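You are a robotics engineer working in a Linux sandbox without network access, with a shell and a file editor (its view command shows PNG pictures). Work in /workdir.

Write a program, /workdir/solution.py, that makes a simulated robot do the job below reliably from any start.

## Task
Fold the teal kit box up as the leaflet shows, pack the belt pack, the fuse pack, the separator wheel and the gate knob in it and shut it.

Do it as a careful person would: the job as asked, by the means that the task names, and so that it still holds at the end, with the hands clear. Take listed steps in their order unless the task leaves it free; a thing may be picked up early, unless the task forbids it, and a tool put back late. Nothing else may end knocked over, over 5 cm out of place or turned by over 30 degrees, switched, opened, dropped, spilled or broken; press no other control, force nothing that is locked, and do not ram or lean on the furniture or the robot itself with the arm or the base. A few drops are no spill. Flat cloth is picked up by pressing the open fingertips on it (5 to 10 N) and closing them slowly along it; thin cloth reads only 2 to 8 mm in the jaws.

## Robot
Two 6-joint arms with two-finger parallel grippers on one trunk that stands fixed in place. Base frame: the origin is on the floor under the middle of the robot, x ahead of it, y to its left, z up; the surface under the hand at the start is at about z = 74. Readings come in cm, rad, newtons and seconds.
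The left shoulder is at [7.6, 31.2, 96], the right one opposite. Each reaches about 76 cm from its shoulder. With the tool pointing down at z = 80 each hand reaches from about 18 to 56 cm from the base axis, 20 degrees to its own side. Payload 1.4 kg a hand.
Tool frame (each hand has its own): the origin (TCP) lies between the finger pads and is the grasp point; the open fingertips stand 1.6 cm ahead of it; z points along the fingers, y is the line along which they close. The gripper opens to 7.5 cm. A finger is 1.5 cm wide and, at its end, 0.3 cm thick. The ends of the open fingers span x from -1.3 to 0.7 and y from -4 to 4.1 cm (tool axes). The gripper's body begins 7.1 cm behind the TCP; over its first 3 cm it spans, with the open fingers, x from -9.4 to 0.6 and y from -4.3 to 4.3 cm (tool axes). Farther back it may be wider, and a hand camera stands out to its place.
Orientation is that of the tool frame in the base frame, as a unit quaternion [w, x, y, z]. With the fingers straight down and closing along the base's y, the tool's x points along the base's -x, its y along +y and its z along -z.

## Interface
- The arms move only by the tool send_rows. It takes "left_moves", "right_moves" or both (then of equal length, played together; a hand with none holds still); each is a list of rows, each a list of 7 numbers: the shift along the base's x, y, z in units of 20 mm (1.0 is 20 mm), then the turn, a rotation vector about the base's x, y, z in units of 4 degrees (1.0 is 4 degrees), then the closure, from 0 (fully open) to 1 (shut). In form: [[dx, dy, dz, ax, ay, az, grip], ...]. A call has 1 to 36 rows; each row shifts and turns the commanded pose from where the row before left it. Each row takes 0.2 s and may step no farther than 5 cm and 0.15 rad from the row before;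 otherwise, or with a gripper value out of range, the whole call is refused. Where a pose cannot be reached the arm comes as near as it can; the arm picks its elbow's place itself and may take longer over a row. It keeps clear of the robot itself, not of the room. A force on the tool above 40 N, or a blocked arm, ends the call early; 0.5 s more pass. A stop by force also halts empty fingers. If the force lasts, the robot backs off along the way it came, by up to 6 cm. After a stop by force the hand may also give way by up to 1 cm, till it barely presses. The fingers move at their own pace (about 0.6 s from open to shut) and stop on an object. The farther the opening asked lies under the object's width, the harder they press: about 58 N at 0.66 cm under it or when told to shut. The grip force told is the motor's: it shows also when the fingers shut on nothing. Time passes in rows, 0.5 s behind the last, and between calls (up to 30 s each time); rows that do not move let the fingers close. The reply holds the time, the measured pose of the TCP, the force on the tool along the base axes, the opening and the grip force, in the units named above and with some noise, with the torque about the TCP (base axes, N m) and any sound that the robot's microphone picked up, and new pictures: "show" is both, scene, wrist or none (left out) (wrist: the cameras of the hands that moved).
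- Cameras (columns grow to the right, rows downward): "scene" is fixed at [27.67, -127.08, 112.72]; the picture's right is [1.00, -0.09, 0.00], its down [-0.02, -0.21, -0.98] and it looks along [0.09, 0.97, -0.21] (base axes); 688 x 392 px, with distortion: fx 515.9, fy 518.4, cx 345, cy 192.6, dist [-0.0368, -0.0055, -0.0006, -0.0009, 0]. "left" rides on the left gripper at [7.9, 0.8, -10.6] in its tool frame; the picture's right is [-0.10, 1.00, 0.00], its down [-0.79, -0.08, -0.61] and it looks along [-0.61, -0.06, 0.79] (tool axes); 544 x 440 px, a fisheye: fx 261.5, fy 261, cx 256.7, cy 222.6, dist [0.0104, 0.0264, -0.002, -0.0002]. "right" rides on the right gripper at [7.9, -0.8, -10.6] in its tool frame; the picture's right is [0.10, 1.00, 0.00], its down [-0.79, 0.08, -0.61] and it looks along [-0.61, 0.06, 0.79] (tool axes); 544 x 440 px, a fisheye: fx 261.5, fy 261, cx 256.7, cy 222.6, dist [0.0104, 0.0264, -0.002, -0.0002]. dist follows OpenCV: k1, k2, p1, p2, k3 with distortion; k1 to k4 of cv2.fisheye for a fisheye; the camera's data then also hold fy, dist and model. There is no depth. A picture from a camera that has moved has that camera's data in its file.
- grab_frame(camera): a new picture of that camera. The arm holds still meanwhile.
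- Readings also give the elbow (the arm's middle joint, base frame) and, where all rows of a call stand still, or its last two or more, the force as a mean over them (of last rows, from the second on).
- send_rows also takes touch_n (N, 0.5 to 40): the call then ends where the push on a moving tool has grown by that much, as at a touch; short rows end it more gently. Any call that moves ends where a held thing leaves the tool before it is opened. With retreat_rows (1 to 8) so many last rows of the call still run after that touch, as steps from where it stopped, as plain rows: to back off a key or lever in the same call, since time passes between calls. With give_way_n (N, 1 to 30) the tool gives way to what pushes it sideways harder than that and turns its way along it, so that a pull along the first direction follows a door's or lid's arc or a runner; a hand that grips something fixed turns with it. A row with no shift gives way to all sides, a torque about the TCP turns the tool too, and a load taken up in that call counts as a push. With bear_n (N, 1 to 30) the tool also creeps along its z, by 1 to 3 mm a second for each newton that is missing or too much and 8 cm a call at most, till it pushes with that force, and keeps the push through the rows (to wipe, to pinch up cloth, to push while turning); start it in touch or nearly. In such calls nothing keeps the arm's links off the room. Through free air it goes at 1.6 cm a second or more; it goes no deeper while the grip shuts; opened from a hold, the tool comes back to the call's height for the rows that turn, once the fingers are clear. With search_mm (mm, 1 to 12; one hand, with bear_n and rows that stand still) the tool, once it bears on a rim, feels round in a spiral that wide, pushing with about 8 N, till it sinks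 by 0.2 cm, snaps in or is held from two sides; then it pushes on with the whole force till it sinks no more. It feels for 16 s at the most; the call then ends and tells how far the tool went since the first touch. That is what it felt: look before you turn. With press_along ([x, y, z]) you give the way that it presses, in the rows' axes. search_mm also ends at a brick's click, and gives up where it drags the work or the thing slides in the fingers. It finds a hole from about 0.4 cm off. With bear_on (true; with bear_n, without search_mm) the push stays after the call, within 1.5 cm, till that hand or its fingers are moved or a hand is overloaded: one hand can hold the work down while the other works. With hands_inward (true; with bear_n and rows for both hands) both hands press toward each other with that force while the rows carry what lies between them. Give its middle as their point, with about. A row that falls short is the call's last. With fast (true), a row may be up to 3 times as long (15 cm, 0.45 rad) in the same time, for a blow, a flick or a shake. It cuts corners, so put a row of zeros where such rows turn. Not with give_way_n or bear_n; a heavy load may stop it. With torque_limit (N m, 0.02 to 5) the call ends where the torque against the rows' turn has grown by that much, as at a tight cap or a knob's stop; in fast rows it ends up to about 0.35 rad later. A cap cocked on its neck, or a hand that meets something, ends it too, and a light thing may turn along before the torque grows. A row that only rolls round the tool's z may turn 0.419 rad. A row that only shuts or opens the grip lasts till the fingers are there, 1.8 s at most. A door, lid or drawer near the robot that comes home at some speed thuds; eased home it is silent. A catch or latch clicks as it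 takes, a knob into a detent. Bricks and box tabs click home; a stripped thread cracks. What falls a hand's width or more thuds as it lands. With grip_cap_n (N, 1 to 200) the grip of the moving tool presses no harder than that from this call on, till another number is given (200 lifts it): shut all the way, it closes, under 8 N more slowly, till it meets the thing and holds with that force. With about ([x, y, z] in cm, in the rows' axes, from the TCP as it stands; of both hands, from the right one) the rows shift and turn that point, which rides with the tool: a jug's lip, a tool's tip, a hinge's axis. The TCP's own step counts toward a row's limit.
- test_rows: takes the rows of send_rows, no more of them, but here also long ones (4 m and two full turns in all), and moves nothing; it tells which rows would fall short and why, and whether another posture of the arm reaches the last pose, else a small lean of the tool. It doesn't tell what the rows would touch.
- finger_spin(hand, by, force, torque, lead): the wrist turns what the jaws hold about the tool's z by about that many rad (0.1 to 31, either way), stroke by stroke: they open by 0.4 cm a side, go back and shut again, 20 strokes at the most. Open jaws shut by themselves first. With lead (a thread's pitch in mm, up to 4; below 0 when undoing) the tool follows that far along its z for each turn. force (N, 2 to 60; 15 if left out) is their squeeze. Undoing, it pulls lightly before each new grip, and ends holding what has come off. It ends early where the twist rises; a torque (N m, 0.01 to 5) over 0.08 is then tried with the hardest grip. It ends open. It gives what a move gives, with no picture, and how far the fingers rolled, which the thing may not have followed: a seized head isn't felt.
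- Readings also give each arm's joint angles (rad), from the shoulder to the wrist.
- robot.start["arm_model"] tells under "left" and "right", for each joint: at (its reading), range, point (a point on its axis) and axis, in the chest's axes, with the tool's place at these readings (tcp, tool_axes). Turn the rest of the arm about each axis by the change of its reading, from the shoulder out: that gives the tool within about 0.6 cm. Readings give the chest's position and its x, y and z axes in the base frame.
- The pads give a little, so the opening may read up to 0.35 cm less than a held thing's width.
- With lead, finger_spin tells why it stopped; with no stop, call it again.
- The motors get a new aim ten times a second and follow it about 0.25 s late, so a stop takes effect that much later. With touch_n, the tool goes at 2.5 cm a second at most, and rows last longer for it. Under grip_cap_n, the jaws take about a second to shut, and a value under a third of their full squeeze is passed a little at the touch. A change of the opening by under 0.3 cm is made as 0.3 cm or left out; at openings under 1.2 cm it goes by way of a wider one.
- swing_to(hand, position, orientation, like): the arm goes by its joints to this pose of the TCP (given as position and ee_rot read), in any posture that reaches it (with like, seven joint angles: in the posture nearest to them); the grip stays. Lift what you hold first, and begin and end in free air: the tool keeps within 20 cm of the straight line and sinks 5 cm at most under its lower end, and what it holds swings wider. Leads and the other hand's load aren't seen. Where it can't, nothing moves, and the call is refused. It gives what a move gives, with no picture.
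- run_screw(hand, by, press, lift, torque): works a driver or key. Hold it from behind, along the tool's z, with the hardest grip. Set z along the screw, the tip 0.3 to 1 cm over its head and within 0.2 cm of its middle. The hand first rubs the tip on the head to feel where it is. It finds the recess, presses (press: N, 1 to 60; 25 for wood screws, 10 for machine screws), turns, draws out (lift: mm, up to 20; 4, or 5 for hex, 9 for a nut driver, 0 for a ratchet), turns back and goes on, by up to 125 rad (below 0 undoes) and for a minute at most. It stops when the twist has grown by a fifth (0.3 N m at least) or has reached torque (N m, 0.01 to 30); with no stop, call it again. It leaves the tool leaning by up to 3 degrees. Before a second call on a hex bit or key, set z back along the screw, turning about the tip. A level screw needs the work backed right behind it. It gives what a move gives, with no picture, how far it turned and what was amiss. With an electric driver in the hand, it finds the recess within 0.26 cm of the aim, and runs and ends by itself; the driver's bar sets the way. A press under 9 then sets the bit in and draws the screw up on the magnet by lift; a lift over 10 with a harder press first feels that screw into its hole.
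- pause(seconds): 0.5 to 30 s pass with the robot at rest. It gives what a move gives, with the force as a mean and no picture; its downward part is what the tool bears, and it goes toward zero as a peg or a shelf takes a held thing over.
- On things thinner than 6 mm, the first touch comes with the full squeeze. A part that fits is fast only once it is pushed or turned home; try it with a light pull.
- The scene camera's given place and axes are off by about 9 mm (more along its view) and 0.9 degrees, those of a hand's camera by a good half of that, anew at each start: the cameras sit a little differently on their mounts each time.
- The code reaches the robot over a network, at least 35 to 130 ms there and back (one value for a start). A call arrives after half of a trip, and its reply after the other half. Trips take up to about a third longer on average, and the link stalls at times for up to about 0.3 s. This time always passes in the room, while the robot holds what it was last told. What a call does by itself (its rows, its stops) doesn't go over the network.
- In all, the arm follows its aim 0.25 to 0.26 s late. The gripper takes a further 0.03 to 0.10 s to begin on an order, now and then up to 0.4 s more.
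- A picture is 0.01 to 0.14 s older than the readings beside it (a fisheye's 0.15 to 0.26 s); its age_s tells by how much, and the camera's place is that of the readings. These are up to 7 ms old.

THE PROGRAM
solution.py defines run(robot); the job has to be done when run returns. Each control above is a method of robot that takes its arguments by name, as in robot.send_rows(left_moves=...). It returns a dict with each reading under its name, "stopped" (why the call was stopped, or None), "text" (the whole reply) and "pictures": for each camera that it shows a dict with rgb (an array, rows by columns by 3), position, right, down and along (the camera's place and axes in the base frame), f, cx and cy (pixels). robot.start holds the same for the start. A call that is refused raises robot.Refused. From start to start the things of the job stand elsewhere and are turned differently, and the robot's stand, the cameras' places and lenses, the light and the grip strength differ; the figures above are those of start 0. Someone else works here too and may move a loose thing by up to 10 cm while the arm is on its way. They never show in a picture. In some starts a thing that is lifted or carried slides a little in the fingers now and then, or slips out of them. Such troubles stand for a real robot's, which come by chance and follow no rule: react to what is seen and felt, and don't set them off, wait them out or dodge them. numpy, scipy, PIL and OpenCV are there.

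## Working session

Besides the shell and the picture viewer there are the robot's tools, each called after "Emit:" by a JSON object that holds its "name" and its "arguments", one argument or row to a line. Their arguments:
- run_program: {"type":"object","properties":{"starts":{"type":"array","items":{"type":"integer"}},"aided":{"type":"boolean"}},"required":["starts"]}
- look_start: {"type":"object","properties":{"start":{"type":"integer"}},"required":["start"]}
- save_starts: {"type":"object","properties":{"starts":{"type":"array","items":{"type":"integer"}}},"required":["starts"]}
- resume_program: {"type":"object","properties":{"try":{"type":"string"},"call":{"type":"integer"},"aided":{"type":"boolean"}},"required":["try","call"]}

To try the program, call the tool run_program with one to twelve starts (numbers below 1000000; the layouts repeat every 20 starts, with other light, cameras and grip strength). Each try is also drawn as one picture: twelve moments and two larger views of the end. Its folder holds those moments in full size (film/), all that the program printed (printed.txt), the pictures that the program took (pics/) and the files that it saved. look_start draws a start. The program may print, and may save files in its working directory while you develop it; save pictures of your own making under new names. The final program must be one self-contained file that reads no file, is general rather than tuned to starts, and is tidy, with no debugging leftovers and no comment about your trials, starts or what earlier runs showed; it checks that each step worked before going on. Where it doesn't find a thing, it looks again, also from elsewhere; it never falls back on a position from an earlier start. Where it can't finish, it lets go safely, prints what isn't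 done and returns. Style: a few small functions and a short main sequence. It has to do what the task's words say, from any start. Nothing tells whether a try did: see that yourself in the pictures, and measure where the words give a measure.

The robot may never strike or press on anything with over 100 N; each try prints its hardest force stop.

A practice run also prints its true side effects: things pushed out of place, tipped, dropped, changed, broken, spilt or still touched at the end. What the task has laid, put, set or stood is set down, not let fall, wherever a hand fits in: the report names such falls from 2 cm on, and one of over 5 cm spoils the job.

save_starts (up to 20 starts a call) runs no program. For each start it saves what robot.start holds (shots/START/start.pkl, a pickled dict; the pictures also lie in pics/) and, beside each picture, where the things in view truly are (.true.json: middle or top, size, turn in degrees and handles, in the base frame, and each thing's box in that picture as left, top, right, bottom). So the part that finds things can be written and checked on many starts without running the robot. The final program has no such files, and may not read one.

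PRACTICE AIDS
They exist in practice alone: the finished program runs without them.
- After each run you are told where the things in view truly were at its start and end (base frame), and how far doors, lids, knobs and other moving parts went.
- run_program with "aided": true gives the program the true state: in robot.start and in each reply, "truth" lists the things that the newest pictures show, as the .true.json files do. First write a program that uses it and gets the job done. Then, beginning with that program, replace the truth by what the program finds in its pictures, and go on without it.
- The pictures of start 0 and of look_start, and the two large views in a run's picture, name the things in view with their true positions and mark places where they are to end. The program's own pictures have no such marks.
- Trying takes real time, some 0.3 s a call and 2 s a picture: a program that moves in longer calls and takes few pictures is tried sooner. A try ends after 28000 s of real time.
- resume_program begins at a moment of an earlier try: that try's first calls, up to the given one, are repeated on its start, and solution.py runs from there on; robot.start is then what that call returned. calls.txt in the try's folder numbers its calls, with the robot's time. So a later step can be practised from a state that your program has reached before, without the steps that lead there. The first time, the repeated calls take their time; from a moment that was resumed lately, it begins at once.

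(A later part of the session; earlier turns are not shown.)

```bash
cd /workdir/dev && cat p3_rig.py p4_bench.py p5_things.py
```

```text
# ---------------------------------------------------------------- moving and looking

TIP = np.array([0.3, 0, 1.6])  # the end of the shut fingers, in the tool frame
OPEN, SHUT = 0.0, 1.0


def closure(gap):
    return float(np.clip(1 - gap / 7.5, 0, 1))


def hand_at(tip, yaw=0, lean=(0, 0)):
    """Tool pose with the fingers' end at `tip`. At yaw 0 the camera is toward -x; the wrist leans toward `lean`."""
    tilt = twist(np.r_[0, 0, 0, -lean[1], lean[0], 0])
    return shift(tip) @ tilt @ turn(Z, yaw) @ turn(Y, 180) @ shift(-TIP)


def finger_at(tip, yaw, lean, side, gap=7.5):
    """As hand_at, for the end of one open finger: the one on this side (+1 or -1) along the tool's y."""
    return hand_at(tip, yaw, lean) @ shift(0, -side * (gap / 2 + 0.15), 0)


class Rig:
    """The robot, moved in true coordinates."""

    def __init__(self, robot):
        self.robot, self.now = robot, robot.start
        self.belief = Belief(robot.start)
        self.aim = {hand: read_pose(self.now, hand) for hand in HANDS}
        self.goal = dict(self.aim)
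        self.push = {hand: np.zeros(3) for hand in HANDS}
        self.grip = {hand: closure(self.now[hand + "_grip_width"]) for hand in HANDS}
        self.adrift = set()  # the hands whose aim is only roughly known, since a move ended early
        self.clicks = 0

    @property
    def box(self):
        return self.belief.box()

    def angle(self, crease):
        return self.belief.angles()[crease]

    def pose(self, hand):
        """Where the tool truly is."""
        return self.belief.error(hand, read_joints(self.now, hand)) @ read_pose(self.now, hand)

    def tip(self, hand, side=0):
        """Where the fingers' end is, or that of the finger on one side, in the box frame."""
        return apply(inv(self.box) @ self.pose(hand), TIP + side * (self.now[hand + "_grip_width"] / 2 + 0.15) * Y)

    def rows(self, hand, poses, pushes, grips):
        """Rows of (aim, true pose, force, closure): the aim is what the arm is told for that pose and force.

        At the end of its reach the wrist leans toward the shoulder by as much as it has to.
        """
        arm, q, rows = self.belief.arms[hand], read_joints(self.now, hand), []
        for pose, push, grip in zip(poses, pushes, grips):
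            tip, last = apply(pose, TIP), q
            for lean in range(30):
                leaning, q = turn(unit(np.cross(tip - arm.points[0], Z)), lean, tip) @ pose, last
                for _ in range(2):
                    q, miss = arm.solve(inv(self.belief.error(hand, q)) @ leaning, q)
                if miss < 0.1 and q[2] > 35:
                    break
            else:
                raise Amiss(f"a place is out of the {hand} arm's reach")
            rows.append((arm.lead(q, push) @ inv(self.belief.error(hand, q)) @ leaning, leaning, push, grip))
        return rows

    def move(self, paths, speed=10, grip=None, push=None, carrying=False, **options):
        """Takes hands through lists of true poses in step, at `speed` cm/s.

        `grip` and `push` give a hand's closure and force: one for all of its poses, or one for each.
        """
        ends = {hand: [pose @ shift(TIP) for pose in [self.goal[hand], *path]] for hand, path in paths.items()}
        steps = {hand: np.array([between(a, b) for a, b in zip(way, way[1:])]) for hand, way in ends.items()}
        pushes = {hand: np.vstack([self.push[hand], np.broadcast_to((push or {}).get(hand, 0), (len(path), 3))])
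                  for hand, path in paths.items()}
        cm, deg = 0.2 * speed, min(0.6 * speed + 2, 7)
        counts = np.max([np.linalg.norm(steps[hand][:, :3], axis=1) / cm + np.linalg.norm(np.diff(pushes[hand], axis=0), axis=1) / 2.5
                         for hand in paths] + [np.linalg.norm(step[:, 3:], axis=1) / deg for step in steps.values()], 0)
        legs = [(leg, (i + 1) / n) for leg, n in enumerate(np.ceil(counts + 1e-6).astype(int)) for i in range(n)]
        rows = {}
        for hand, path in paths.items():
            poses = [moved(ends[hand][leg], t * steps[hand][leg]) @ shift(-TIP) for leg, t in legs]
            forces = [(1 - t) * pushes[hand][leg] + t * pushes[hand][leg + 1] for leg, t in legs]
            grips = np.broadcast_to((grip or {}).get(hand, self.grip[hand]), len(path))
            rows[hand] = self.rows(hand, poses, forces, [grips[leg] for leg, _ in legs])
        first = 0
        while first < len(legs):
            held = {hand: (self.aim[hand], self.goal[hand], self.push[hand], self.grip[hand]) for hand in HANDS}
            stop = self.send({hand: rows[hand][first:first + 36] for hand in rows}, **options)
            first += stop or 36
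            if stop and not self.now["stopped"]:
                raise Amiss("a pose could not be reached")
            if stop:
                harmless = "held thing left" in self.now["text"] and not carrying  # card that slid in the jaws
                held.update({hand: rows[hand][first - 1] for hand in rows})
                self.restore({hand: row for hand, row in held.items() if harmless or hand not in rows})
                if not harmless:
                    raise Amiss("a move was stopped")

    def restore(self, rows):
        """Takes hands back to the rows they were at: a stop sets all aims to where the hands are."""
        for _ in range(10):
            if not self.send({hand: [(moved(self.aim[hand], t * between(self.aim[hand], aim)), *rest) for t in np.arange(1, 9) / 8]
                              for hand, (aim, *rest) in rows.items()}):
                return
        raise Amiss("a move was stopped")

    def send(self, rows, **options):
        """Plays rows. Tells in which row it was stopped or fell short, or 0."""
        if not rows:
            return 0
        moves = {hand + "_moves": [[*(between(a[0], b[0]) / [2, 2, 2, 4, 4, 4]).tolist(), float(b[3])]
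                                   for a, b in zip([[self.aim[hand]]] + way, way)] for hand, way in rows.items()}
        self.now = self.robot.send_rows(**moves, **options)
        self.clicks += self.now["text"].count("click")
        row = re.search(r"row (\d+)", self.now["text"])
        stop = int(row[1]) if row else int(bool(self.now["stopped"]))
        for hand, way in rows.items():
            self.aim[hand], self.goal[hand], self.push[hand], self.grip[hand] = way[stop - 1]
        self.adrift.update(HANDS if stop else ())
        for hand in HANDS if self.now["stopped"] else ():
            self.aim[hand], self.goal[hand], self.push[hand] = read_pose(self.now, hand), self.pose(hand), np.zeros(3)
        return stop

    def go(self, hand, *poses, grip=None, push=(0, 0, 0), **options):
        """Takes one hand through poses, with forces, in the box frame."""
        self.move({hand: [self.box @ pose for pose in poses]}, grip=None if grip is None else {hand: grip},
                  push={hand: np.array(push) @ self.box[:3, :3].T}, **options)

    def play(self, hand, way, speed):
        """As go, for a list of (pose, closure, force)."""
        poses, grips, pushes = zip(*way)
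        self.go(hand, *poses, grip=grips, push=pushes, speed=speed)

    def wait(self, seconds):
        self.now = self.robot.pause(seconds=seconds)
        self.clicks += self.now["text"].count("click")

    def view(self, hand):
        self.wait(0.5)
        return View(hand, self.robot.grab_frame(camera=hand)["pictures"][hand], self.now)

    def look(self, hand):
        """Corrects the belief by a new picture."""
        self.belief.loosen(0.3, 0.7)
        if self.belief.see(self.view(hand), WIDE_SEARCH) is False:
            raise Amiss("the box is not as expected")

    def press(self, hand, pose, force):
        """Presses down at a pose that just touches, with at least so many newtons."""
        push, height = 0.4 * force, apply(pose, TIP)[2]
        for _ in range(4):
            self.go(hand, shift(0, 0, -0.2) @ pose, push=-push * Z, speed=4)
            lacking = force - self.now[hand + "_force"][2]
            if self.tip(hand)[2] < height - 1.3:
                raise Amiss("there is nothing under the fingers")
            if lacking < 1:
                break
            push += min(0.7 * lacking + 1, 6)

    def headroom(self, hand):
        """The height at which a hand passes over the card. The right hand keeps to the box's front half."""
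        _, v, z = edge_points(self.belief.angles()).T
        return max(8.5, z[(v < 0) | (hand == "left")].max() + 2.5)

    def park(self, *hands):
        """Takes hands up and out to their own sides, one after the other."""
        for hand in hands:
            s, pose = OUTWARD[hand], self.goal[hand]
            _, y, z = apply(pose, TIP)
            height = max(z, TABLE + (self.headroom(hand) if s * y < 24 else 8.5))
            up = shift(0, 0, height - z) @ pose
            rests = [hand_at((36, 30 * s, z), -50 * s, (0, 12 * s)) for z in (max(height, TABLE + 11), TABLE + 11)]
            self.move({hand: [up, shift(0, 8 * s * (s * y < 12), 0) @ up, *rests]}, speed=14)
            if hand in self.adrift:
                self.adrift.remove(hand)
                self.now = self.robot.swing_to(
                    hand=hand, position=self.aim[hand][:3, 3].tolist(), like=list(self.now[hand + "_joint angles"]),
                    orientation=np.roll(Rotation.from_matrix(self.aim[hand][:3, :3]).as_quat(), 1).tolist())
                note(self, "resync", [hand])  # dbg

    def withdraw(self):
        """Breaks off: lets go of any card between the fingers and parks the hands, the one that holds it down last."""
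        hands = sorted(HANDS, key=lambda hand: -self.push[hand][2])
        for hand in hands * 3:
            with contextlib.suppress(Amiss):
                width = self.now[hand + "_grip_width"]
                if self.grip[hand] == SHUT and 0.15 < width < 2.5:
                    self.move({hand: [self.goal[hand]] * 4}, grip={hand: closure(width + 1.5)}, grip_cap_n=200)
                if hand in hands:
                    self.park(hand)
                    hands.remove(hand)

    @contextlib.contextmanager
    def trying(self):
        """Withdraws the hands from a try that goes amiss."""
        try:
            yield
        except Amiss as why:
            print(f"Again: {why}.")
            self.withdraw()


# ---------------------------------------------------------------- the bench and the things on it

# Each thing's length, width and height, and its place in the box.
THINGS = {"belt pack": ((7.5, 4.5, 1.8), (3.6, 2.3)), "fuse pack": ((5.5, 3.5, 1.7), (-4.3, 2.6)),
          "separator wheel": ((4.4, 4.4, 1.8), (3.4, -3.5)), "gate knob": ((4.0, 4.0, 2.0), (-3.4, -3.5))}
FINE = np.dstack(np.meshgrid(np.arange(10, 90, 0.25), np.arange(-70, 70, 0.25), indexing="ij"))
GRID = FINE[::4, ::4]  # the cells of the bench's map, 1 cm wide
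# Where the left hand looks from, the right one alike: place, yaw and lean.
OVERVIEWS = [((33, 36, 96), 0, (8, 0)), ((47, 34, 94), 0, (-17, 0))]
BOX_VIEWS = [((36, 22, 94), -20, (0, 0)), ((40, 14, 90), -80, (0, 15)), ((42, 12, 88), 10, (-15, 20)),
             ((34, 14, 88), -45, (10, 20))]


def station(hand, place, yaw, lean):
    s = OUTWARD[hand]
    return hand_at((place[0], s * place[1] - 3, place[2]), s * yaw, (lean[0], s * lean[1]))


def colour_maps(belief, view, height):
    """Where a view shows which colour, on a level plane. Colours are told by how they differ from the wood's."""
    points = np.dstack([FINE, np.full(FINE.shape[:2], TABLE + height)])
    pixels = np.float32(project(view.picture, apply(inv(belief.camera(view)), points)))
    rgb = cv2.remap(view.rgb, pixels, None, cv2.INTER_LINEAR) + 4
    tint = np.log(np.dstack([rgb[..., 0] / rgb[..., 1], rgb[..., 2] / rgb[..., 1], rgb.max(-1) / view.white]))
    woody = (np.abs(tint - (0.27, -0.45, 0)) < (0.17, 0.23, 0.7)).all(-1)
    wood = np.median(np.r_[tint[woody], [(0.26, -0.4, -0.1)]], 0)
    red, blue, light = np.moveaxis(tint - wood, -1, 0)
    warmth = (rgb[..., 0] - rgb[..., 2]) / view.white / np.exp(wood[2])
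    return {"wood": (np.abs(red) < 0.11) & (np.abs(blue) < 0.14) & (light > -0.6),
            "teal": (red < -0.5) & (blue < 0.55),
            "belt pack": (red - blue > 0.3) & (blue < -0.1) & (red < 0.6),
            "fuse pack": (blue > 0.58) & (red < -0.3),
            "separator wheel": (red > 0.4) & (red + blue > 0.4),
            "gate knob": (warmth < 0.2) & (light < -0.15) & (np.abs(red + 0.13) < 0.27) & (np.abs(blue - 0.25) < 0.3)}


def sightings(belief, view):
    """The things that a view shows whole, each as (doubt, name, x, y, direction of its length)."""
    maps, eye, found = colour_maps(belief, view, 0.9), belief.camera(view)[:3, 3], []
    for name, (size, _) in THINGS.items():
        mask = cv2.morphologyEx(np.uint8(maps[name]), cv2.MORPH_CLOSE, np.ones((3, 3)))
        for contour in cv2.findContours(mask, cv2.RETR_EXTERNAL, cv2.CHAIN_APPROX_SIMPLE)[0]:
            hull = cv2.convexHull(contour)
            middle, sides, angle = cv2.minAreaRect(np.float32(FINE[hull[:, 0, 1], hull[:, 0, 0]]))
            slant = np.linalg.norm(middle - eye[:2]) / (eye[2] - TABLE)
            excess = np.sort(sides)[::-1] + 0.25 - size[:2]
            if slant < 1.6 and -1 < excess.min() and excess.max() < 0.8 + 2 * slant:
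                blob = cv2.fillConvexPoly(np.zeros_like(mask), hull, 1)
                ring = cv2.dilate(blob, np.ones((13, 13))) > cv2.dilate(blob, np.ones((7, 7)))
                alone = (maps["wood"] | maps["teal"])[ring].mean()
                if alone > 0.4 and mask[blob > 0].mean() > 0.5:
                    found.append((slant + 3 * (1 - alone), name, *middle, angle + 90 * (sides[0] < sides[1])))
    return found


def cover(points):
    """The cells within the convex hull of points."""
    cells = np.int32(np.round(points[:, :2] - GRID[0, 0]))[:, ::-1]
    return cv2.fillConvexPoly(np.zeros(GRID.shape[:2], np.uint8), cv2.convexHull(cells.copy()), 1) > 0


def box_cover(belief):
    """The cells under the box."""
    points = apply(belief.box(), edge_points(belief.angles()))
    return np.any([cover(points[EDGE_PANEL == i]) for i in range(len(PANELS))], 0)


def radius(name):
    length, width, _ = THINGS[name][0]
    return length / 2 if length == width else np.hypot(length, width) / 2


class Bench:
    """Where the bench's top is free, where the things lie, and where the box can be worked on."""

    def __init__(self, belief, views):
        seen = sorted((found for view in views for found in sightings(belief, view)), reverse=True)
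        self.places = {name: np.array(place) for _, name, *place in seen}
        top = np.any([colour_maps(belief, view, 0)["wood"][::4, ::4] for view in views], 0)
        top |= ndimage.binary_dilation(box_cover(belief))
        for name in self.places:
            top |= self.distance(name) < radius(name) + 1
        parts = ndimage.label(ndimage.binary_opening(ndimage.binary_closing(top), np.ones((3, 3))))[0]
        top = ndimage.binary_fill_holes(parts == np.bincount(parts[parts > 0]).argmax())
        x, y = GRID[:, 0, 0], GRID[0, :, 1]
        edge = x[np.argmax(top[:, np.abs(y) < 45].mean(1) > 0.75)]
        leaflet = x[np.argmax((x > 45) & ~top[:, np.abs(y + 4) < 24].all(1))]
        self.top = top & (x >= edge)[:, None]
        self.far = np.clip(leaflet - 18, 34, 37)  # the box's x for work on its far half
        self.near = min(np.clip(edge + 18, 42, 49), max(leaflet - 14.5, 39.3))  # and on its near half
        print(f"edge {edge} leaflet {leaflet} far {self.far} near {self.near}", {k[:4]: v for k, v in self.places.items()})  # dbg

    def distance(self, name):
        return np.linalg.norm(GRID - self.places[name][:2], axis=-1)

    def route(self, belief, name, penalty):
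        """A way on which a thing can slide, clear of all else, to a cell with a low penalty."""
        free = self.top & ~box_cover(belief)
        for other in set(self.places) - {name}:
            free &= self.distance(other) > radius(other)
        room = ndimage.distance_transform_edt(free) - radius(name)
        steps, toll = np.hypot(*np.mgrid[-1:2, -1:2]), 3 * np.maximum(2 - room, 0) ** 2
        total = ending = penalty + 10 * np.maximum(4 - room, 0)
        for _ in range(80):
            total = np.minimum(total, ndimage.grey_erosion(total, structure=-steps) + toll)
        cells = [np.unravel_index(self.distance(name).argmin(), total.shape)]
        while total[cells[-1]] < ending[cells[-1]]:
            i, j = cells[-1]
            di, dj = divmod((total[i - 1:i + 2, j - 1:j + 2] + steps + 99 * (steps == 0)).argmin(), 3)
            cells.append((i + di - 1, j + dj - 1))
        return [GRID[cell] for cell in cells[:0:-4][::-1]]


def survey(rig):
    """Finds the blank, calibrates both arms on it and maps the bench."""
    belief, views = rig.belief, []
    for place in OVERVIEWS + BOX_VIEWS:
        rig.move({hand: [station(hand, *place)] for hand in HANDS}, grip=dict.fromkeys(HANDS, OPEN), speed=15)
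        views += [rig.view(hand) for hand in HANDS]
    for hand in HANDS:
        belief.see_fingertips([view for view in views if view.hand == hand])
    first = next((view for view in views[5:] + views[:5] if belief.find(view, 21, 76)), None)
    if first is None:
        raise Failed("the flat box was not found")
    for view in views:
        if view is not first:
            belief.see(view, WIDE_SEARCH)
    rig.park("left", "right")
    return Bench(belief, views)


# ---------------------------------------------------------------- moving the things

SHOULDERS = {"left": np.array([6.0, 31.0]), "right": np.array([6.0, -31.0])}
GRASP = hand_at((-0.7, 0, 0.35), 0, (-10, 0))  # the tool, from the middle of a thing's underside


def hand_for(place):
    return "left" if place[1] > -4 else "right"


def easy_lean(hand, place):
    """How a hand leans to reach far out, and to keep off the robot's own body close in."""
    way = place[:2] - SHOULDERS[hand]
    return (np.interp(place[0], (20, 30), (20, 0)), 0) - np.interp(np.linalg.norm(way), (42, 54, 62, 72), (0, 20, 36, 55)) * unit(way)


def reaching(hand, place, height):
    """A pose for the fingers' end anywhere on a hand's side of the bench."""
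    s, (x, y) = OUTWARD[hand], place[:2] - SHOULDERS[hand]
    lean = easy_lean(hand, place) + (0, s * np.interp(place[0], (50, 58), (0, 10)))
    return hand_at((*place[:2], TABLE + height), np.clip(s * np.degrees(np.arctan2(y, x)) - 80, -112, -50) * s, lean)


def awkwardness(hand, places, margin):
    """By how many cm places miss lying a margin inside the patch where a hand can grasp at any yaw."""
    outside = np.maximum(np.linalg.norm(places - SHOULDERS[hand], axis=-1) - 48, 34 - places[..., 0])
    return np.maximum(outside + margin, 0)


def glance(rig, bench, hand, name):
    """Looks for a thing from where a hand is, and notes all that it sees from near. Tells whether it saw it."""
    seen = sorted(sightings(rig.belief, rig.view(hand)), reverse=True)
    bench.places.update({thing: np.array(place) for doubt, thing, *place in seen if doubt < 1.5 or thing == name})
    note_things(rig, bench, seen)  # dbg
    return any(thing == name for _, thing, *_ in seen)


def seek(rig, bench, name):
    """Looks all over the bench for a thing."""
    bench.places.pop(name, None)
    for place in OVERVIEWS + [((30, 42, 92), -50, (5, 0)), ((44, 44, 90), 20, (-10, -10)), ((38, 14, 99), -10, (0, 0))]:
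        for hand in HANDS:
            rig.move({hand: [station(hand, *place)]}, grip={hand: OPEN}, speed=14)
            found = glance(rig, bench, hand, name)
            rig.park(hand)
            if found:
                return
    raise Failed(f"the {name} was not found")


def hover(rig, bench, name, pose_at):
    """Brings a hand over a thing, and makes sure by a look from there that it is still where it was."""
    before, hand = bench.places[name], hand_for(bench.places[name])
    rig.move({hand: [shift(0, 0, 8) @ pose_at(hand, before)]}, grip={hand: OPEN}, speed=14)
    if not glance(rig, bench, hand, name):
        rig.park(hand)
        seek(rig, bench, name)
    elif np.linalg.norm((bench.places[name] - before)[:2]) < 2:
        return hand
    raise Amiss(f"the {name} is not where it was")


def slide(rig, bench, name, zone):
    """Slides a thing under the fingertips, to where it is out of a zone and easy to grasp."""
    height = THINGS[name][0][2]
    hand = hover(rig, bench, name, lambda hand, place: reaching(hand, place, height))
    margin = ndimage.distance_transform_edt(~zone) - ndimage.distance_transform_edt(zone) - radius(name)
    way = bench.route(rig.belief, name, 50 * np.maximum(2.5 - margin, 0) + 15 * awkwardness(hand, GRID, 2.5))
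    start = reaching(hand, bench.places[name], height)
    rig.move({hand: [shift(0, 0, z) @ start for z in (4, 0.8)]}, grip={hand: SHUT}, speed=6)
    rig.press(hand, inv(rig.box) @ start, 7)
    end, lead = apply(rig.pose(hand), TIP)[:2], np.zeros(2)
    grabbed = end - bench.places[name][:2]
    for place in way + way[-1:] * 3:
        if np.linalg.norm(place - end) > 0.8:
            rig.move({hand: [reaching(hand, place + lead, height - 0.3)]}, speed=5, push={hand: -3 * Z})
            end = apply(rig.pose(hand), TIP)[:2]
            lead = np.clip(lead + 0.7 * (place - end), -5, 5)
    bench.places[name][:2] = end - grabbed
    rig.move({hand: [reaching(hand, end, height + z) for z in (0, 2, 8)]}, speed=6, grip={hand: [SHUT, SHUT, OPEN]})
    glance(rig, bench, hand, name)
    rig.park(hand)


def misplaced(bench, name, zone):
    """Whether a thing lies in a zone, or where it is hard to grasp."""
    place = bench.places[name][:2]
    return awkwardness(hand_for(place), place, 0) > 0 or (zone & (bench.distance(name) < radius(name))).any()


def clear(rig, bench, zone):
    """Slides the things out of a zone and within easy reach, the outermost first."""
    for _ in range(10):
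        names = [name for name in bench.places if misplaced(bench, name, zone)]
        if not names:
            return
        with rig.trying():
            slide(rig, bench, max(names, key=lambda name: abs(bench.places[name][1])), zone)
    raise Failed("the things could not be got out of the way")


def grasp_pose(hand, name, place):
    """The tool's pose for grasping a thing across its width."""
    length, width, _ = THINGS[name][0]
    way = place[:2] - SHOULDERS[hand]
    handy = np.degrees(np.arctan2(way[1], way[0])) - 15 * OUTWARD[hand]
    yaw = handy if length == width else handy + (place[2] - handy + 90) % 180 - 90
    return shift(*place[:2], TABLE) @ turn(Z, yaw) @ GRASP


def pick(rig, bench, name):
    """Grasps a thing and lifts it a little. Gives the hand that has it."""
    hand = hover(rig, bench, name, lambda hand, place: grasp_pose(hand, name, place))
    pose = grasp_pose(hand, name, bench.places[name])
    rig.move({hand: [shift(0, 0, 3) @ pose]}, speed=6)
    lag = between(rig.pose(hand), rig.goal[hand])[:3].clip(-0.7, 0.7)
    rig.move({hand: [shift(lag) @ pose]}, speed=4)
    rig.move({hand: [shift(lag) @ pose]}, grip={hand: SHUT}, grip_cap_n=35)
    note(rig, f"grasp {rig.now[hand + '_grip_width']}", [hand])  # dbg
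    carry(rig, hand, name, [shift(0, 0, 1.8) @ pose], 4)
    return hand


def holds(rig, hand, name):
    return rig.grip[hand] == SHUT and abs(rig.now[hand + "_grip_width"] - THINGS[name][0][1]) < 0.9


def carry(rig, hand, name, poses, speed):
    """Moves a hand that holds a thing, and makes sure that it still does."""
    rig.move({hand: poses}, speed=speed, carrying=True)
    if not holds(rig, hand, name):
        raise Amiss(f"the {name} is not in the fingers")


def set_down(rig, hand, name, pose):
    """Lowers a thing from above a pose of the hand till it rests, and lets go of it."""
    def at(height):
        return shift(0, 0, height) @ pose

    carry(rig, hand, name, [at(7), at(1)], 5)
    rig.move({hand: [at(-0.3)]}, speed=2, push={hand: -2 * Z})
    note(rig, f"set {rig.now[hand + '_grip_width']}", [hand])  # dbg
    rig.move({hand: [at(0)] * 4}, grip={hand: closure(THINGS[name][0][1] + 1.2)}, grip_cap_n=200)
    rig.move({hand: [at(3), at(9)]}, speed=6)
    rig.move({hand: [at(11)]}, grip={hand: OPEN})


def is_packed(rig, bench, name):
    """Whether a thing was last seen inside the box."""
    return name in bench.places and (np.abs(apply(inv(rig.box), (*bench.places[name][:2], TABLE))[:2] - (0, 1)) < (8.5, 8)).all()


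def free_spot(rig, bench, name, yaw):
    """A thing's own place in the box or, if another one has fallen there, the nearest place with room for it."""
    (length, width, _), own = THINGS[name]
    spots = np.array([own, *itertools.product(np.linspace(-4.3, 3.6, 17), np.linspace(-3.5, 2.6, 13))])
    room, half = np.full(len(spots), 0.2), np.roll((length / 2, width / 2 + 0.7), yaw // 90)
    cube = np.array(list(itertools.product(np.linspace(-0.5, 0.5, 5), repeat=3)))
    for other in set(THINGS) - {name}:
        if is_packed(rig, bench, other):
            x, y, direction = bench.places[other]
            body = apply(inv(rig.box) @ shift(x, y, TABLE) @ turn(Z, direction), cube * THINGS[other][0])[:, :2]
            room = np.minimum(room, (np.abs(body - spots[:, None]) - half).max(-1).min(1))
    return spots[np.argmax(room - 0.02 * np.linalg.norm(spots - own, axis=1))]


def put_in(rig, bench, hand, name):
    """Carries a thing over the front wall or the lid, and sets it down in the box."""
    length, width, _ = THINGS[name][0]
    yaw = 90 * (hand == "right" and length == width)
    held, place = turn(Z, yaw) @ GRASP, free_spot(rig, bench, name, yaw)
    way = [shift(place[0], -15, z) @ held for z in (2.5, 7.5)]
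    if hand == "left":
        card = edge_points(rig.belief.angles())
        brink = card[card[:, 2] > 9, 1].min(initial=20) - 5.5
        way = [shift(0, 33, 2.5) @ held] + [shift(0, v, rig.headroom(hand)) @ turn(Y, -15) @ held for v in (30, brink)]
    carry(rig, hand, name, [rig.box @ pose for pose in [*way, shift(*place, 7.5) @ held]], 10)
    rig.look(hand)
    set_down(rig, hand, name, rig.box @ shift(*place, CARD) @ held)
    if not glance(rig, bench, hand, name):
        del bench.places[name]
    rig.move({hand: [rig.box @ pose for pose in way[:0:-1]]}, speed=14)
    rig.park(hand)


def pack(rig, bench, name):
    """Gets a thing into the box. After a mishap it goes back on the bench, if it is still held, and the box is looked at."""
    for _ in range(8):
        if name not in bench.places:
            seek(rig, bench, name)
        if is_packed(rig, bench, name):
            return
        before, zone = bench.places[name], ndimage.binary_dilation(box_cover(rig.belief), iterations=5)
        with rig.trying():
            if misplaced(bench, name, zone):
                slide(rig, bench, name, zone)
            else:
                put_in(rig, bench, pick(rig, bench, name), name)
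            continue
        for hand in HANDS:
            if holds(rig, hand, name):
                with rig.trying():
                    set_down(rig, hand, name, grasp_pose(hand, name, before))
                    rig.park(hand)
        inspect_lid(rig)
    raise Failed(f"the {name} could not be packed")
```

```bash
cd /workdir/dev && cat p6_fold.py
```

```text
# ---------------------------------------------------------------- folding

FRONT = ("front", "rim", "inner")
FRONT_STATES = [(90, 90, 90)] + [(front, *rest) for front in (0, 10, 25, 40, 52, 64)
                                 for rest in ((0, 0), (14, 3), (26, 3), (40, 10), (45, 35), (52, 60))]


def repeat(rig, done, work, check, failure):
    """Works at a step, and again for as long as the check shows that it is not done."""
    if failure in rig.robot.skip: return  # dbg
    for attempt in range(6):
        if done():
            rig.robot.skip.add(failure)  # dbg
            return
        with rig.trying():
            work(attempt)
        with rig.trying():
            check()
        mark(rig, None, failure.split(" does")[0].split(" do ")[0][4:].replace(" ", "_") + "_" * attempt)  # dbg
    if not done():
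        raise Failed(failure)


def enter(rig, hand, pose, grip):
    """Brings a hand from its own side to above a pose, and has a look from there."""
    up = shift(0, 0, rig.headroom(hand) - apply(pose, TIP)[2]) @ pose
    rig.go(hand, shift(0, 8 * OUTWARD[hand], 0) @ up, up, grip=grip, speed=14)
    rig.look(hand)


def hold(rig, hand, pose, force, brace=0 * Z):
    """Holds the card down with the shut fingers, and braces it sideways against the other hand."""
    enter(rig, hand, pose, SHUT)
    rig.go(hand, shift(0, 0, 0.8) @ pose)
    rig.press(hand, pose, force)
    rig.go(hand, shift(0, 0, -0.2) @ pose, push=rig.push[hand] + brace, speed=3)


def inspect(rig, hand, point, questions, height=14):
    """Measures the box's place and the angles of some creases, from above a point of it."""
    for further in 0, 4, 8:
        target = apply(rig.box, (point[0], point[1] + further * OUTWARD[hand], 0))
        way = target[:2] - SHOULDERS[hand]
        lean = -np.interp(np.linalg.norm(way) + height + further, (46, 78), (0, 35)) * unit(way)
        above = hand_at(target, -4 * further * OUTWARD[hand], lean) @ shift(-3, 0, -height - further)
        rig.move({hand: [shift(max(0, 32 - above[0, 3]), 0, 0) @ above]}, grip={hand: OPEN}, speed=14)
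        rig.belief.loosen(1, 2)
        if rig.belief.measure(rig.view(hand), questions):
            compare(rig, "seen")  # dbg
            return rig.park(hand)
    raise Failed("the box does not look as it should")


def drag(rig, goal):
    """Slides the box along the bench under both hands, set as far apart as the flat panels let them."""
    spots = 27, -16 if max(map(rig.angle, FRONT)) < 12 else -2.5

    def pads(place, height):
        left, right = apply(box_at(*place), [(0, v, height) for v in spots])
        return {"left": hand_at(left, -45, easy_lean("left", left) + (0, 15)),
                "right": hand_at(right, 25, easy_lean("right", right) + (0, -12))}

    def tips():
        return np.array([apply(rig.pose(hand), TIP)[:2] @ (1, 1j) for hand in HANDS])

    rig.move({hand: [pose] for hand, pose in pads(rig.belief.place, rig.headroom("left")).items()}, grip=dict.fromkeys(HANDS, SHUT), speed=14)
    for hand in HANDS:
        rig.look(hand)
    aim = place = rig.belief.place
    rig.move({hand: [pose] for hand, pose in pads(place, 1).items()})
    for hand, pose in pads(place, CARD).items():
        rig.press(hand, inv(rig.box) @ pose, 8)
    held = (tips() - place[:2] @ (1, 1j)) / np.exp(1j * np.radians(place[2]))
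    for _ in range(3):
        way = np.linspace(aim, aim + goal - place, 4)[1:]
        rig.move({hand: [pads(p, CARD - 0.3)[hand] for p in way] for hand in HANDS}, speed=5, push=dict(rig.push))
        angle = np.angle(np.diff(tips()) / np.diff(held))[0]
        middle = tips().mean() - held.mean() * np.exp(1j * angle)
        aim, place = way[-1], np.array([middle.real, middle.imag, np.degrees(angle)])
        if np.abs((goal - place) / (0.5, 0.7, 2)).max() < 1:
            break
    rig.belief.x[BOX_PART] = place
    rig.move({hand: [shift(0, 0, z) @ rig.pose(hand) for z in (1, 10)] for hand in HANDS})
    rig.belief.loosen(2, 5)
    for hand in HANDS:
        rig.look(hand)
    compare(rig, "dragged")  # dbg
    rig.park(*HANDS)


def haul(rig, goal):
    """Slides the box along the bench by its locked front wall."""
    grasp = hand_at((-0.8, -7.83, 4.2), 0, (-6, 0))
    enter(rig, "right", grasp, 0.5)
    rig.go("right", grasp, speed=5)
    rig.go("right", grasp, grip=SHUT, grip_cap_n=20)
    note(rig, f"wall {rig.now['right_grip_width']}", ["right"])  # dbg
    rig.move({"right": [box_at(*place) @ grasp for place in np.linspace(rig.belief.place, goal, 4)]}, speed=3)
    rig.belief.x[BOX_PART] = goal
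    rig.go("right", *[grasp] * 4, grip=0.5, grip_cap_n=200)
    rig.go("right", shift(0, 0, 6) @ grasp, speed=6)
    rig.belief.loosen(1, 3)
    rig.look("right")
    compare(rig, "hauled")  # dbg
    rig.park("right")


def bring_box(rig, bench, x, y, yaw=0):
    """Gets the box to a place, with nothing in the way of the work."""
    goal = np.array([x, y, yaw])
    for attempt in range(4):
        way = (goal - rig.belief.place) / (1.2, 2, 4.5)
        if np.abs(way).max() < 1 + 0.2 * attempt:
            return
        zone = (np.abs(GRID - ((bench.far + bench.near) / 2, -1)) < ((bench.near - bench.far) / 2 + 17, 32)).all(-1)
        for place in np.linspace(rig.belief.place, goal, 6):
            zone |= cover(apply(box_at(*place), edge_points(rig.belief.angles(), -1)))
        clear(rig, bench, zone)
        (haul if rig.angle("front") > 80 else drag)(rig, goal + way.clip(-1, 1) * (0.6, 0.6, 2))  # the hands fall a little short


class Flap:
    """A panel beside a flat one, as a hand works on it."""

    def __init__(self, hand, spot, out, length, lean, aside=0):
        """`spot` is on the crease and `out` points across it; the wrist leans outward and aside."""
        self.hand, self.length, self.lean, self.aside = hand, length, lean, aside
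        self.spot, self.out = np.r_[spot, 0.0], np.r_[out, 0.0]
        self.yaw = -90 * OUTWARD[hand] * abs(out[0])
        self.side = int(np.sign(hand_at((0, 0, 0), self.yaw)[:3, 1] @ self.out))

    def at(self, x, z, gap=7.5, lean=0):
        """The outer finger's end x outside the crease and z above it."""
        lean = self.aside * OUTWARD[self.hand] * Y + (self.lean + lean) * self.out
        return finger_at(self.spot + x * self.out + z * Z, self.yaw, lean[:2], self.side, gap)

    def finger(self, rig):
        """Where the outer finger's end is: how far outside the crease, and how far above it."""
        tip = rig.tip(self.hand, self.side) - self.spot
        return np.array([tip @ self.out, tip[2]])

    def lift(self, rig):
        """Leans a fingertip on the flat panel's edge and draws it up by friction, so that it stays ajar."""
        hand, length = self.hand, self.length
        rig.go(hand, self.at(length + 1, 0.8), grip=OPEN)
        rig.press(hand, self.at(length + 1, -CARD), 11)
        note(rig, "down", [hand], side=self.side)  # dbg
        rise = np.clip(self.finger(rig)[1] + 0.35, -0.4, 0.5)

        def edge(angle, off=0):  # the finger has to slant like a ramp, or the edge creeps off its end
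            return self.at(*polar(length, angle) + (off, rise if angle else -CARD - 0.2), lean=10 - self.lean)

        for up in rig.push[hand][2] + 1.5 * np.arange(10):  # eases off till the finger slides along the bench to the edge
            rig.go(hand, self.at(length, -CARD - 0.2), push=up * Z - 7 * self.out, speed=3)
            if self.finger(rig)[0] < length:
                break
        note(rig, f"slid {up:.0f}", [hand], side=self.side)  # dbg
        rig.go(hand, edge(0), push=(up - 6) * Z - 7 * self.out, speed=1.5)
        rig.go(hand, edge(9), push=-10 * self.out, speed=1)
        note(rig, "edge", [hand], side=self.side)  # dbg
        off = self.finger(rig)[0] - length
        if abs(off) < 1.5:
            rig.go(hand, edge(22, off), push=-9.5 * self.out, speed=0.7)
            rig.go(hand, edge(35, off), edge(48, off), push=-9 * self.out, speed=2)
            note(rig, "lifted", [hand], side=self.side)  # dbg
        if abs(off) >= 1.5 or self.finger(rig)[0] < polar(length, 48)[0] + off - 2.2:
            raise Amiss("the finger slipped off the card's edge")
        rig.go(hand, edge(35, off), self.at(length + 1 + off, 2.2), speed=4)

    def stand(self, rig):
        """Pushes the panel from ajar to nearly upright."""
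        length = self.length
        rig.go(self.hand, self.at(length + 1, 2.2), self.at(length + 0.9, 0.1), grip=OPEN, push=[0 * Z, -2 * Z], speed=5)
        rig.go(self.hand, *[self.at(*polar(length, a) - (0, 1.1)) for a in (17, 30, 45, 60, 70)], push=-4 * self.out, speed=4)

    def bend(self, rig, angle):
        """Pushes the panel on over to `angle`, holds it there a while and lets it spring back."""
        hand, length, height = self.hand, self.length, self.length - 2
        rig.go(hand, self.at(0.8, height, 6, 4), self.at(0, height, 4.5, 8), grip=[0.2, 0.4], push=-4 * self.out, speed=4)
        x = height / np.tan(np.radians(115))
        for push in 2, 4, 6, 8:
            rig.go(hand, self.at(x, height, 3, 10), grip=0.6, push=-push * self.out, speed=4)
            note(rig, "over", [hand], side=self.side, cam=hand)  # dbg
            if self.finger(rig)[0] < x + 0.5:
                break
        rig.go(hand, self.at(*polar(length - 1.7, 135), 3, 10), push=-0.55 * push * self.out - 3 * Z, speed=4)
        for more in range(-8, 15, 2):  # the finger has to push down now, or it would slide off the edge
            rig.go(hand, self.at(*polar(length - 1.7, angle + more), 3, 10), speed=2,
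                   push=-0.3 * push * self.out - (6.5 + more / 4) * Z)
            if np.angle(self.finger(rig) @ (1, 1j), deg=True) % 360 > angle - 5:
                break
        note(rig, f"down {more}", [hand], side=self.side, cam=hand)  # dbg
        rig.wait(8)
        note(rig, "bent", [hand], side=self.side, cam=hand)  # dbg
        rig.go(hand, self.at(x, height, 3, 10), self.at(0, height, 4, 5), self.at(2, height, 5), self.at(2, length + 1.5, 5),
               grip=[0.6, closure(4), closure(5), closure(5)], speed=5)


# For each side wall: how it is worked on, and how the other hand holds the card.
SIDES = {
    "far side": (Flap("right", (9.65, -1), (1, 0), 5.5, 9, 22), hand_at((-1.5, 3, CARD), -110, (-20, 22))),
    "near side": (Flap("left", (-9.65, 1), (-1, 0), 5.5, 6, 23), hand_at((3, -5, CARD), 45, (0, -38))),
}
# For each ear: the hand that sweeps it, and its first and last yaw and lean. It leans away from the ear, to push low.
EARS = {
    "near back ear": ("left", (54, -8, 18), (50, 16, 18)),
    "near front ear": ("right", (-82, -8, -18), (-72, 16, -18)),
    "far back ear": ("left", (78, 2, 25), (66, -20, 18)),
    "far front ear": ("right", (-88, 7, -20), (-88, -16, -18)),
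}


def fold_side(rig, crease, attempt):
    flap, holder = SIDES[crease]
    for hand in "right", "left":
        if hand == flap.hand:
            enter(rig, hand, flap.at(flap.length + 1, 0), OPEN)
        else:
            hold(rig, hand, holder, 24, 5 * flap.out)
    if rig.angle(crease) < 14:
        flap.lift(rig)
    flap.stand(rig)
    flap.bend(rig, 149 + (rig.angle(crease) > 62) * (3 + 2 * attempt))
    for ear in hanging_on([crease])[1:]:  # the flat panels bend a side's ears outward as it goes over
        rig.belief.expect(ear, -22, 10)
    rig.park("left", "right")


def fold_ear(rig, crease, attempt):
    """Sweeps an ear round its upright crease, from outside to well past square."""
    s, e = (1 if "far" in crease else -1), (1 if "back" in crease else -1)
    hand, first, last = EARS[crease]

    def at(angle, reach=4.6, z=1.0):
        beyond, inside = polar(reach, angle)
        yaw, *lean = first + np.subtract(last, first) * np.interp(angle, (-50, -20, 30, 150), (0.35, 0, 0, 1))
        return hand_at((s * (9.65 - inside), e * (7.8 + beyond), z), yaw, lean)

    def push(angle):
        beyond, inside = polar(1.3 * (angle > 0), angle + 90)
        return -s * inside, e * beyond, 0

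    hold(rig, OTHER[hand], hand_at((0, -16, CARD), 20, (0, -15)) if e > 0 else hand_at((0, 21, CARD), -20, (0, 15)), 14)
    out = 3.4 - polar(5.95, min(rig.angle(crease), 0))[1]
    start, angles = at(-np.degrees(np.arctan2(out, 3)), np.hypot(out, 3), 1.5), np.linspace(-20, 166, 13)
    enter(rig, hand, start, SHUT)
    rig.go(hand, start, speed=6)
    rig.go(hand, *map(at, angles), push=list(map(push, angles)), speed=4)
    note(rig, "ear", [hand], cam=hand)  # dbg
    rig.go(hand, *map(at, (145, 125, 105, 85, 65)), at(65, z=8), speed=6)
    rig.park(hand, OTHER[hand])


def stand_sides(rig):
    """Pushes the side walls upright: folding the ears leaves them leaning outward."""
    def at(s, out, z):
        return hand_at((s * (9.65 + out), -7, z), 90, (0, -25))

    enter(rig, "right", at(1, 3, 0), SHUT)
    for s in 1, -1:
        rig.go("right", at(s, 3, rig.headroom("right")), at(s, 3, 3.5))
        rig.go("right", at(s, 1.2, 3.5), at(s, 0.3, 3.5), push=[0 * X, -4 * s * X], speed=4)
        rig.wait(2)
        note(rig, "nudge", ["right"], cam="right")  # dbg
        rig.go("right", at(s, 0.8, 3.5), at(s, 2, 3.5), at(s, 2, rig.headroom("right")), speed=4)
        rig.belief.expect("far side" if s > 0 else "near side", 88, 3)


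def astride(x, z, outer, lean=15, push=(0, 0)):
    """The inner finger's end x outside the front crease and z above it, the other one at least `outer` outside it."""
    gap = min(max(0, outer - x - 0.3) / np.cos(np.radians(lean)), 7.5)
    return finger_at((0, -8.17 - x, z), 0, (0, -lean), 1, gap), closure(gap), (0, -push[0], push[1])


def pinching(gap, z, up=0):
    """The jaws across the front wall, with the inner wall between them."""
    return hand_at((-0.8, -8.4 + gap / 2, z), 0, (-6, 0)), closure(gap), (0, 0, up)


def raise_front(rig):
    """Pushes the front wall up from flat, and the inner wall over till it is level."""
    rim = Flap("right", (0, -13.66), (0, -1), 5.94, 12)
    enter(rig, "right", rim.at(7, 0), OPEN)
    if edge_points(rig.belief.angles())[EDGE_PANEL == list(PANELS).index("inner"), 2].max() < 1.3:
        rim.lift(rig)
    rig.go("right", rim.at(7.5, 6), speed=6)
    rig.play("right", [astride(13.5, 6, 0), astride(13, 0.2, 0)], 6)
    rig.play("right", [astride(11.3, 0.2, 0, push=(-3, 0))]
             + [astride(*polar(11.43, a) + (0.3, -1.8 - a / 150), 0.7, push=(-3, 0)) for a in (20, 35, 50, 65, 80, 90)], 4)
    note(rig, "up", ["right"], side=1, cam="left")  # dbg
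    rig.play("right", [astride(*polar(2.4 + a / 100, a) + (0, 5.6), 2, push=polar(3, a + 90)) for a in range(105, 181, 15)], 3)


def raise_bent_front(rig):
    """Pushes the front wall up with the outer finger, after a try that has left the inner wall bent over."""
    def outer(x, z):
        return finger_at((0, -8.17 - x, z), 0, (0, -30), -1), OPEN, (0, 0, 0)

    x, z = polar(4.4, rig.angle("front")) + (2, -0.7)
    enter(rig, "right", outer(x, 0)[0], OPEN)
    arc = [polar(4.4, a) + (0.4, -0.5) for a in np.linspace(rig.angle("front") + 5, 90, 5)]
    rig.play("right", [outer(x, max(z, 0.3)), *[outer(*point) for point in arc], astride(-3.4, 6.5, 0.5)], 3)


def roll_front(rig):
    """Rolls the inner wall over the ears, pinches it to the front wall and strokes it down into place."""
    hold(rig, "left", hand_at((-0.3, 4.6, CARD), 55, (-5, 27)), 22)
    fresh = rig.angle("rim") + rig.angle("inner") < 65
    stand_sides(rig)
    if fresh:
        raise_front(rig)
    else:
        raise_bent_front(rig)
    note(rig, "over", ["right"], side=1, cam="left")  # dbg
    rig.play("right", [astride(*polar(3.4, a) + (-0.68, 5.49) - polar(0.3, a + 90), 0.7 + fresh * slack, lean, (0, -4))
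                       for a, slack, lean in ((195, 0.8, 15), (210, 0.4, 11), (225, 0, 7.5))]
             + [pinching(3.3, 2), pinching(3.2, 1.3)], 2)
    note(rig, "low", ["right"], side=1, cam="left")  # dbg
    if rig.tip("right", 1)[1] < -6.6 or rig.tip("right")[2] > 2.8:
        raise Amiss("the inner wall did not go down")
    for gap, z in (2.6, 1.3), (2.2, 1.5), (1.8, 1.8), (1.4, 2.2), (0.9, 2.8):
        rig.play("right", [pinching(gap, z, 2)] * 2, 1)
    note(rig, f"pinch {rig.now['right_grip_width']}", ["right"], side=1, cam="left")  # dbg
    rig.go("right", *[pinching(0.9, 2.8)[0]] * 6, grip=SHUT, grip_cap_n=10)
    rig.play("right", [(pinching(0.9, z)[0], SHUT, -push * Z) for z, push in ((2.4, 4), (2, 7), (1.6, 9), (1.2, 11))], 1)
    note(rig, f"stroked {rig.now['right_grip_width']}", ["right"], side=1, cam="left")  # dbg
    rig.go("right", *[pinching(0.9, 0.7)[0]] * 5, push=-4 * Z, grip=closure(1.5), grip_cap_n=200)
    rig.go("right", *[pinching(1, z)[0] for z in (1.2, 1.2, 8)], grip=0.6, speed=5)
    note(rig, f"released", ["right"], side=1, cam="left")  # dbg
    rig.park("right", "left")


def seat_tabs(rig):
    """Presses on the inner edge of the front wall's top, here and there, till the tabs click home."""
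    enter(rig, "right", hand_at((-5, -7.7, 0), 90), SHUT)
    for v in -7.75, -8.15, -7.4:
        for u in -5, 5:
            pose = hand_at((u, v, 5.8), 90)
            rig.go("right", shift(0, 0, 2.5) @ pose, shift(0, 0, 0.5) @ pose, speed=5)
            rig.press("right", pose, 28 if v < -8 else 20)
            note(rig, f"seat {rig.clicks}", ["right"], cam="right")  # dbg
            rig.go("right", pose, shift(0, 0, 2.5) @ pose, speed=4)
        if rig.clicks:
            break
    rig.park("right")


def lock_front(rig, bench):
    """Folds the double front wall and locks it."""
    def check():
        inspect(rig, "right", (0, -6), [(FRONT, FRONT_STATES)])

    def work(_):
        if rig.angle("front") < 80:
            bring_box(rig, bench, bench.far, -9)
            rig.clicks = 0
            roll_front(rig)
            check()
            mark(rig, None, "rolled")  # dbg
        if rig.angle("front") > 80:
            seat_tabs(rig)

    repeat(rig, lambda: rig.angle("front") > 80 and rig.clicks, work, check, "the front wall does not lock")
    for crease in *FRONT, "near front ear", "far front ear":
        rig.belief.expect(crease, 90, 0.5)


def fold(rig, bench, crease, place, wanted):
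    """Folds a crease, with the box at a place that suits it, so that it stays between two angles."""
    middle = np.mean(PANELS[crease][3], 0).clip((-9.5, -6), (9.5, 28))

    def work(attempt):
        bring_box(rig, bench, *place)
        (fold_side if crease in SIDES else fold_ear)(rig, crease, attempt)

    def check():
        inspect(rig, "left" if middle[1] > 3 else "right", middle, [([crease], np.c_[-66 * (crease in EARS):125:6])])

    repeat(rig, lambda: wanted[0] < rig.angle(crease) < wanted[1], work, check, f"the {crease} does not stay folded")
```

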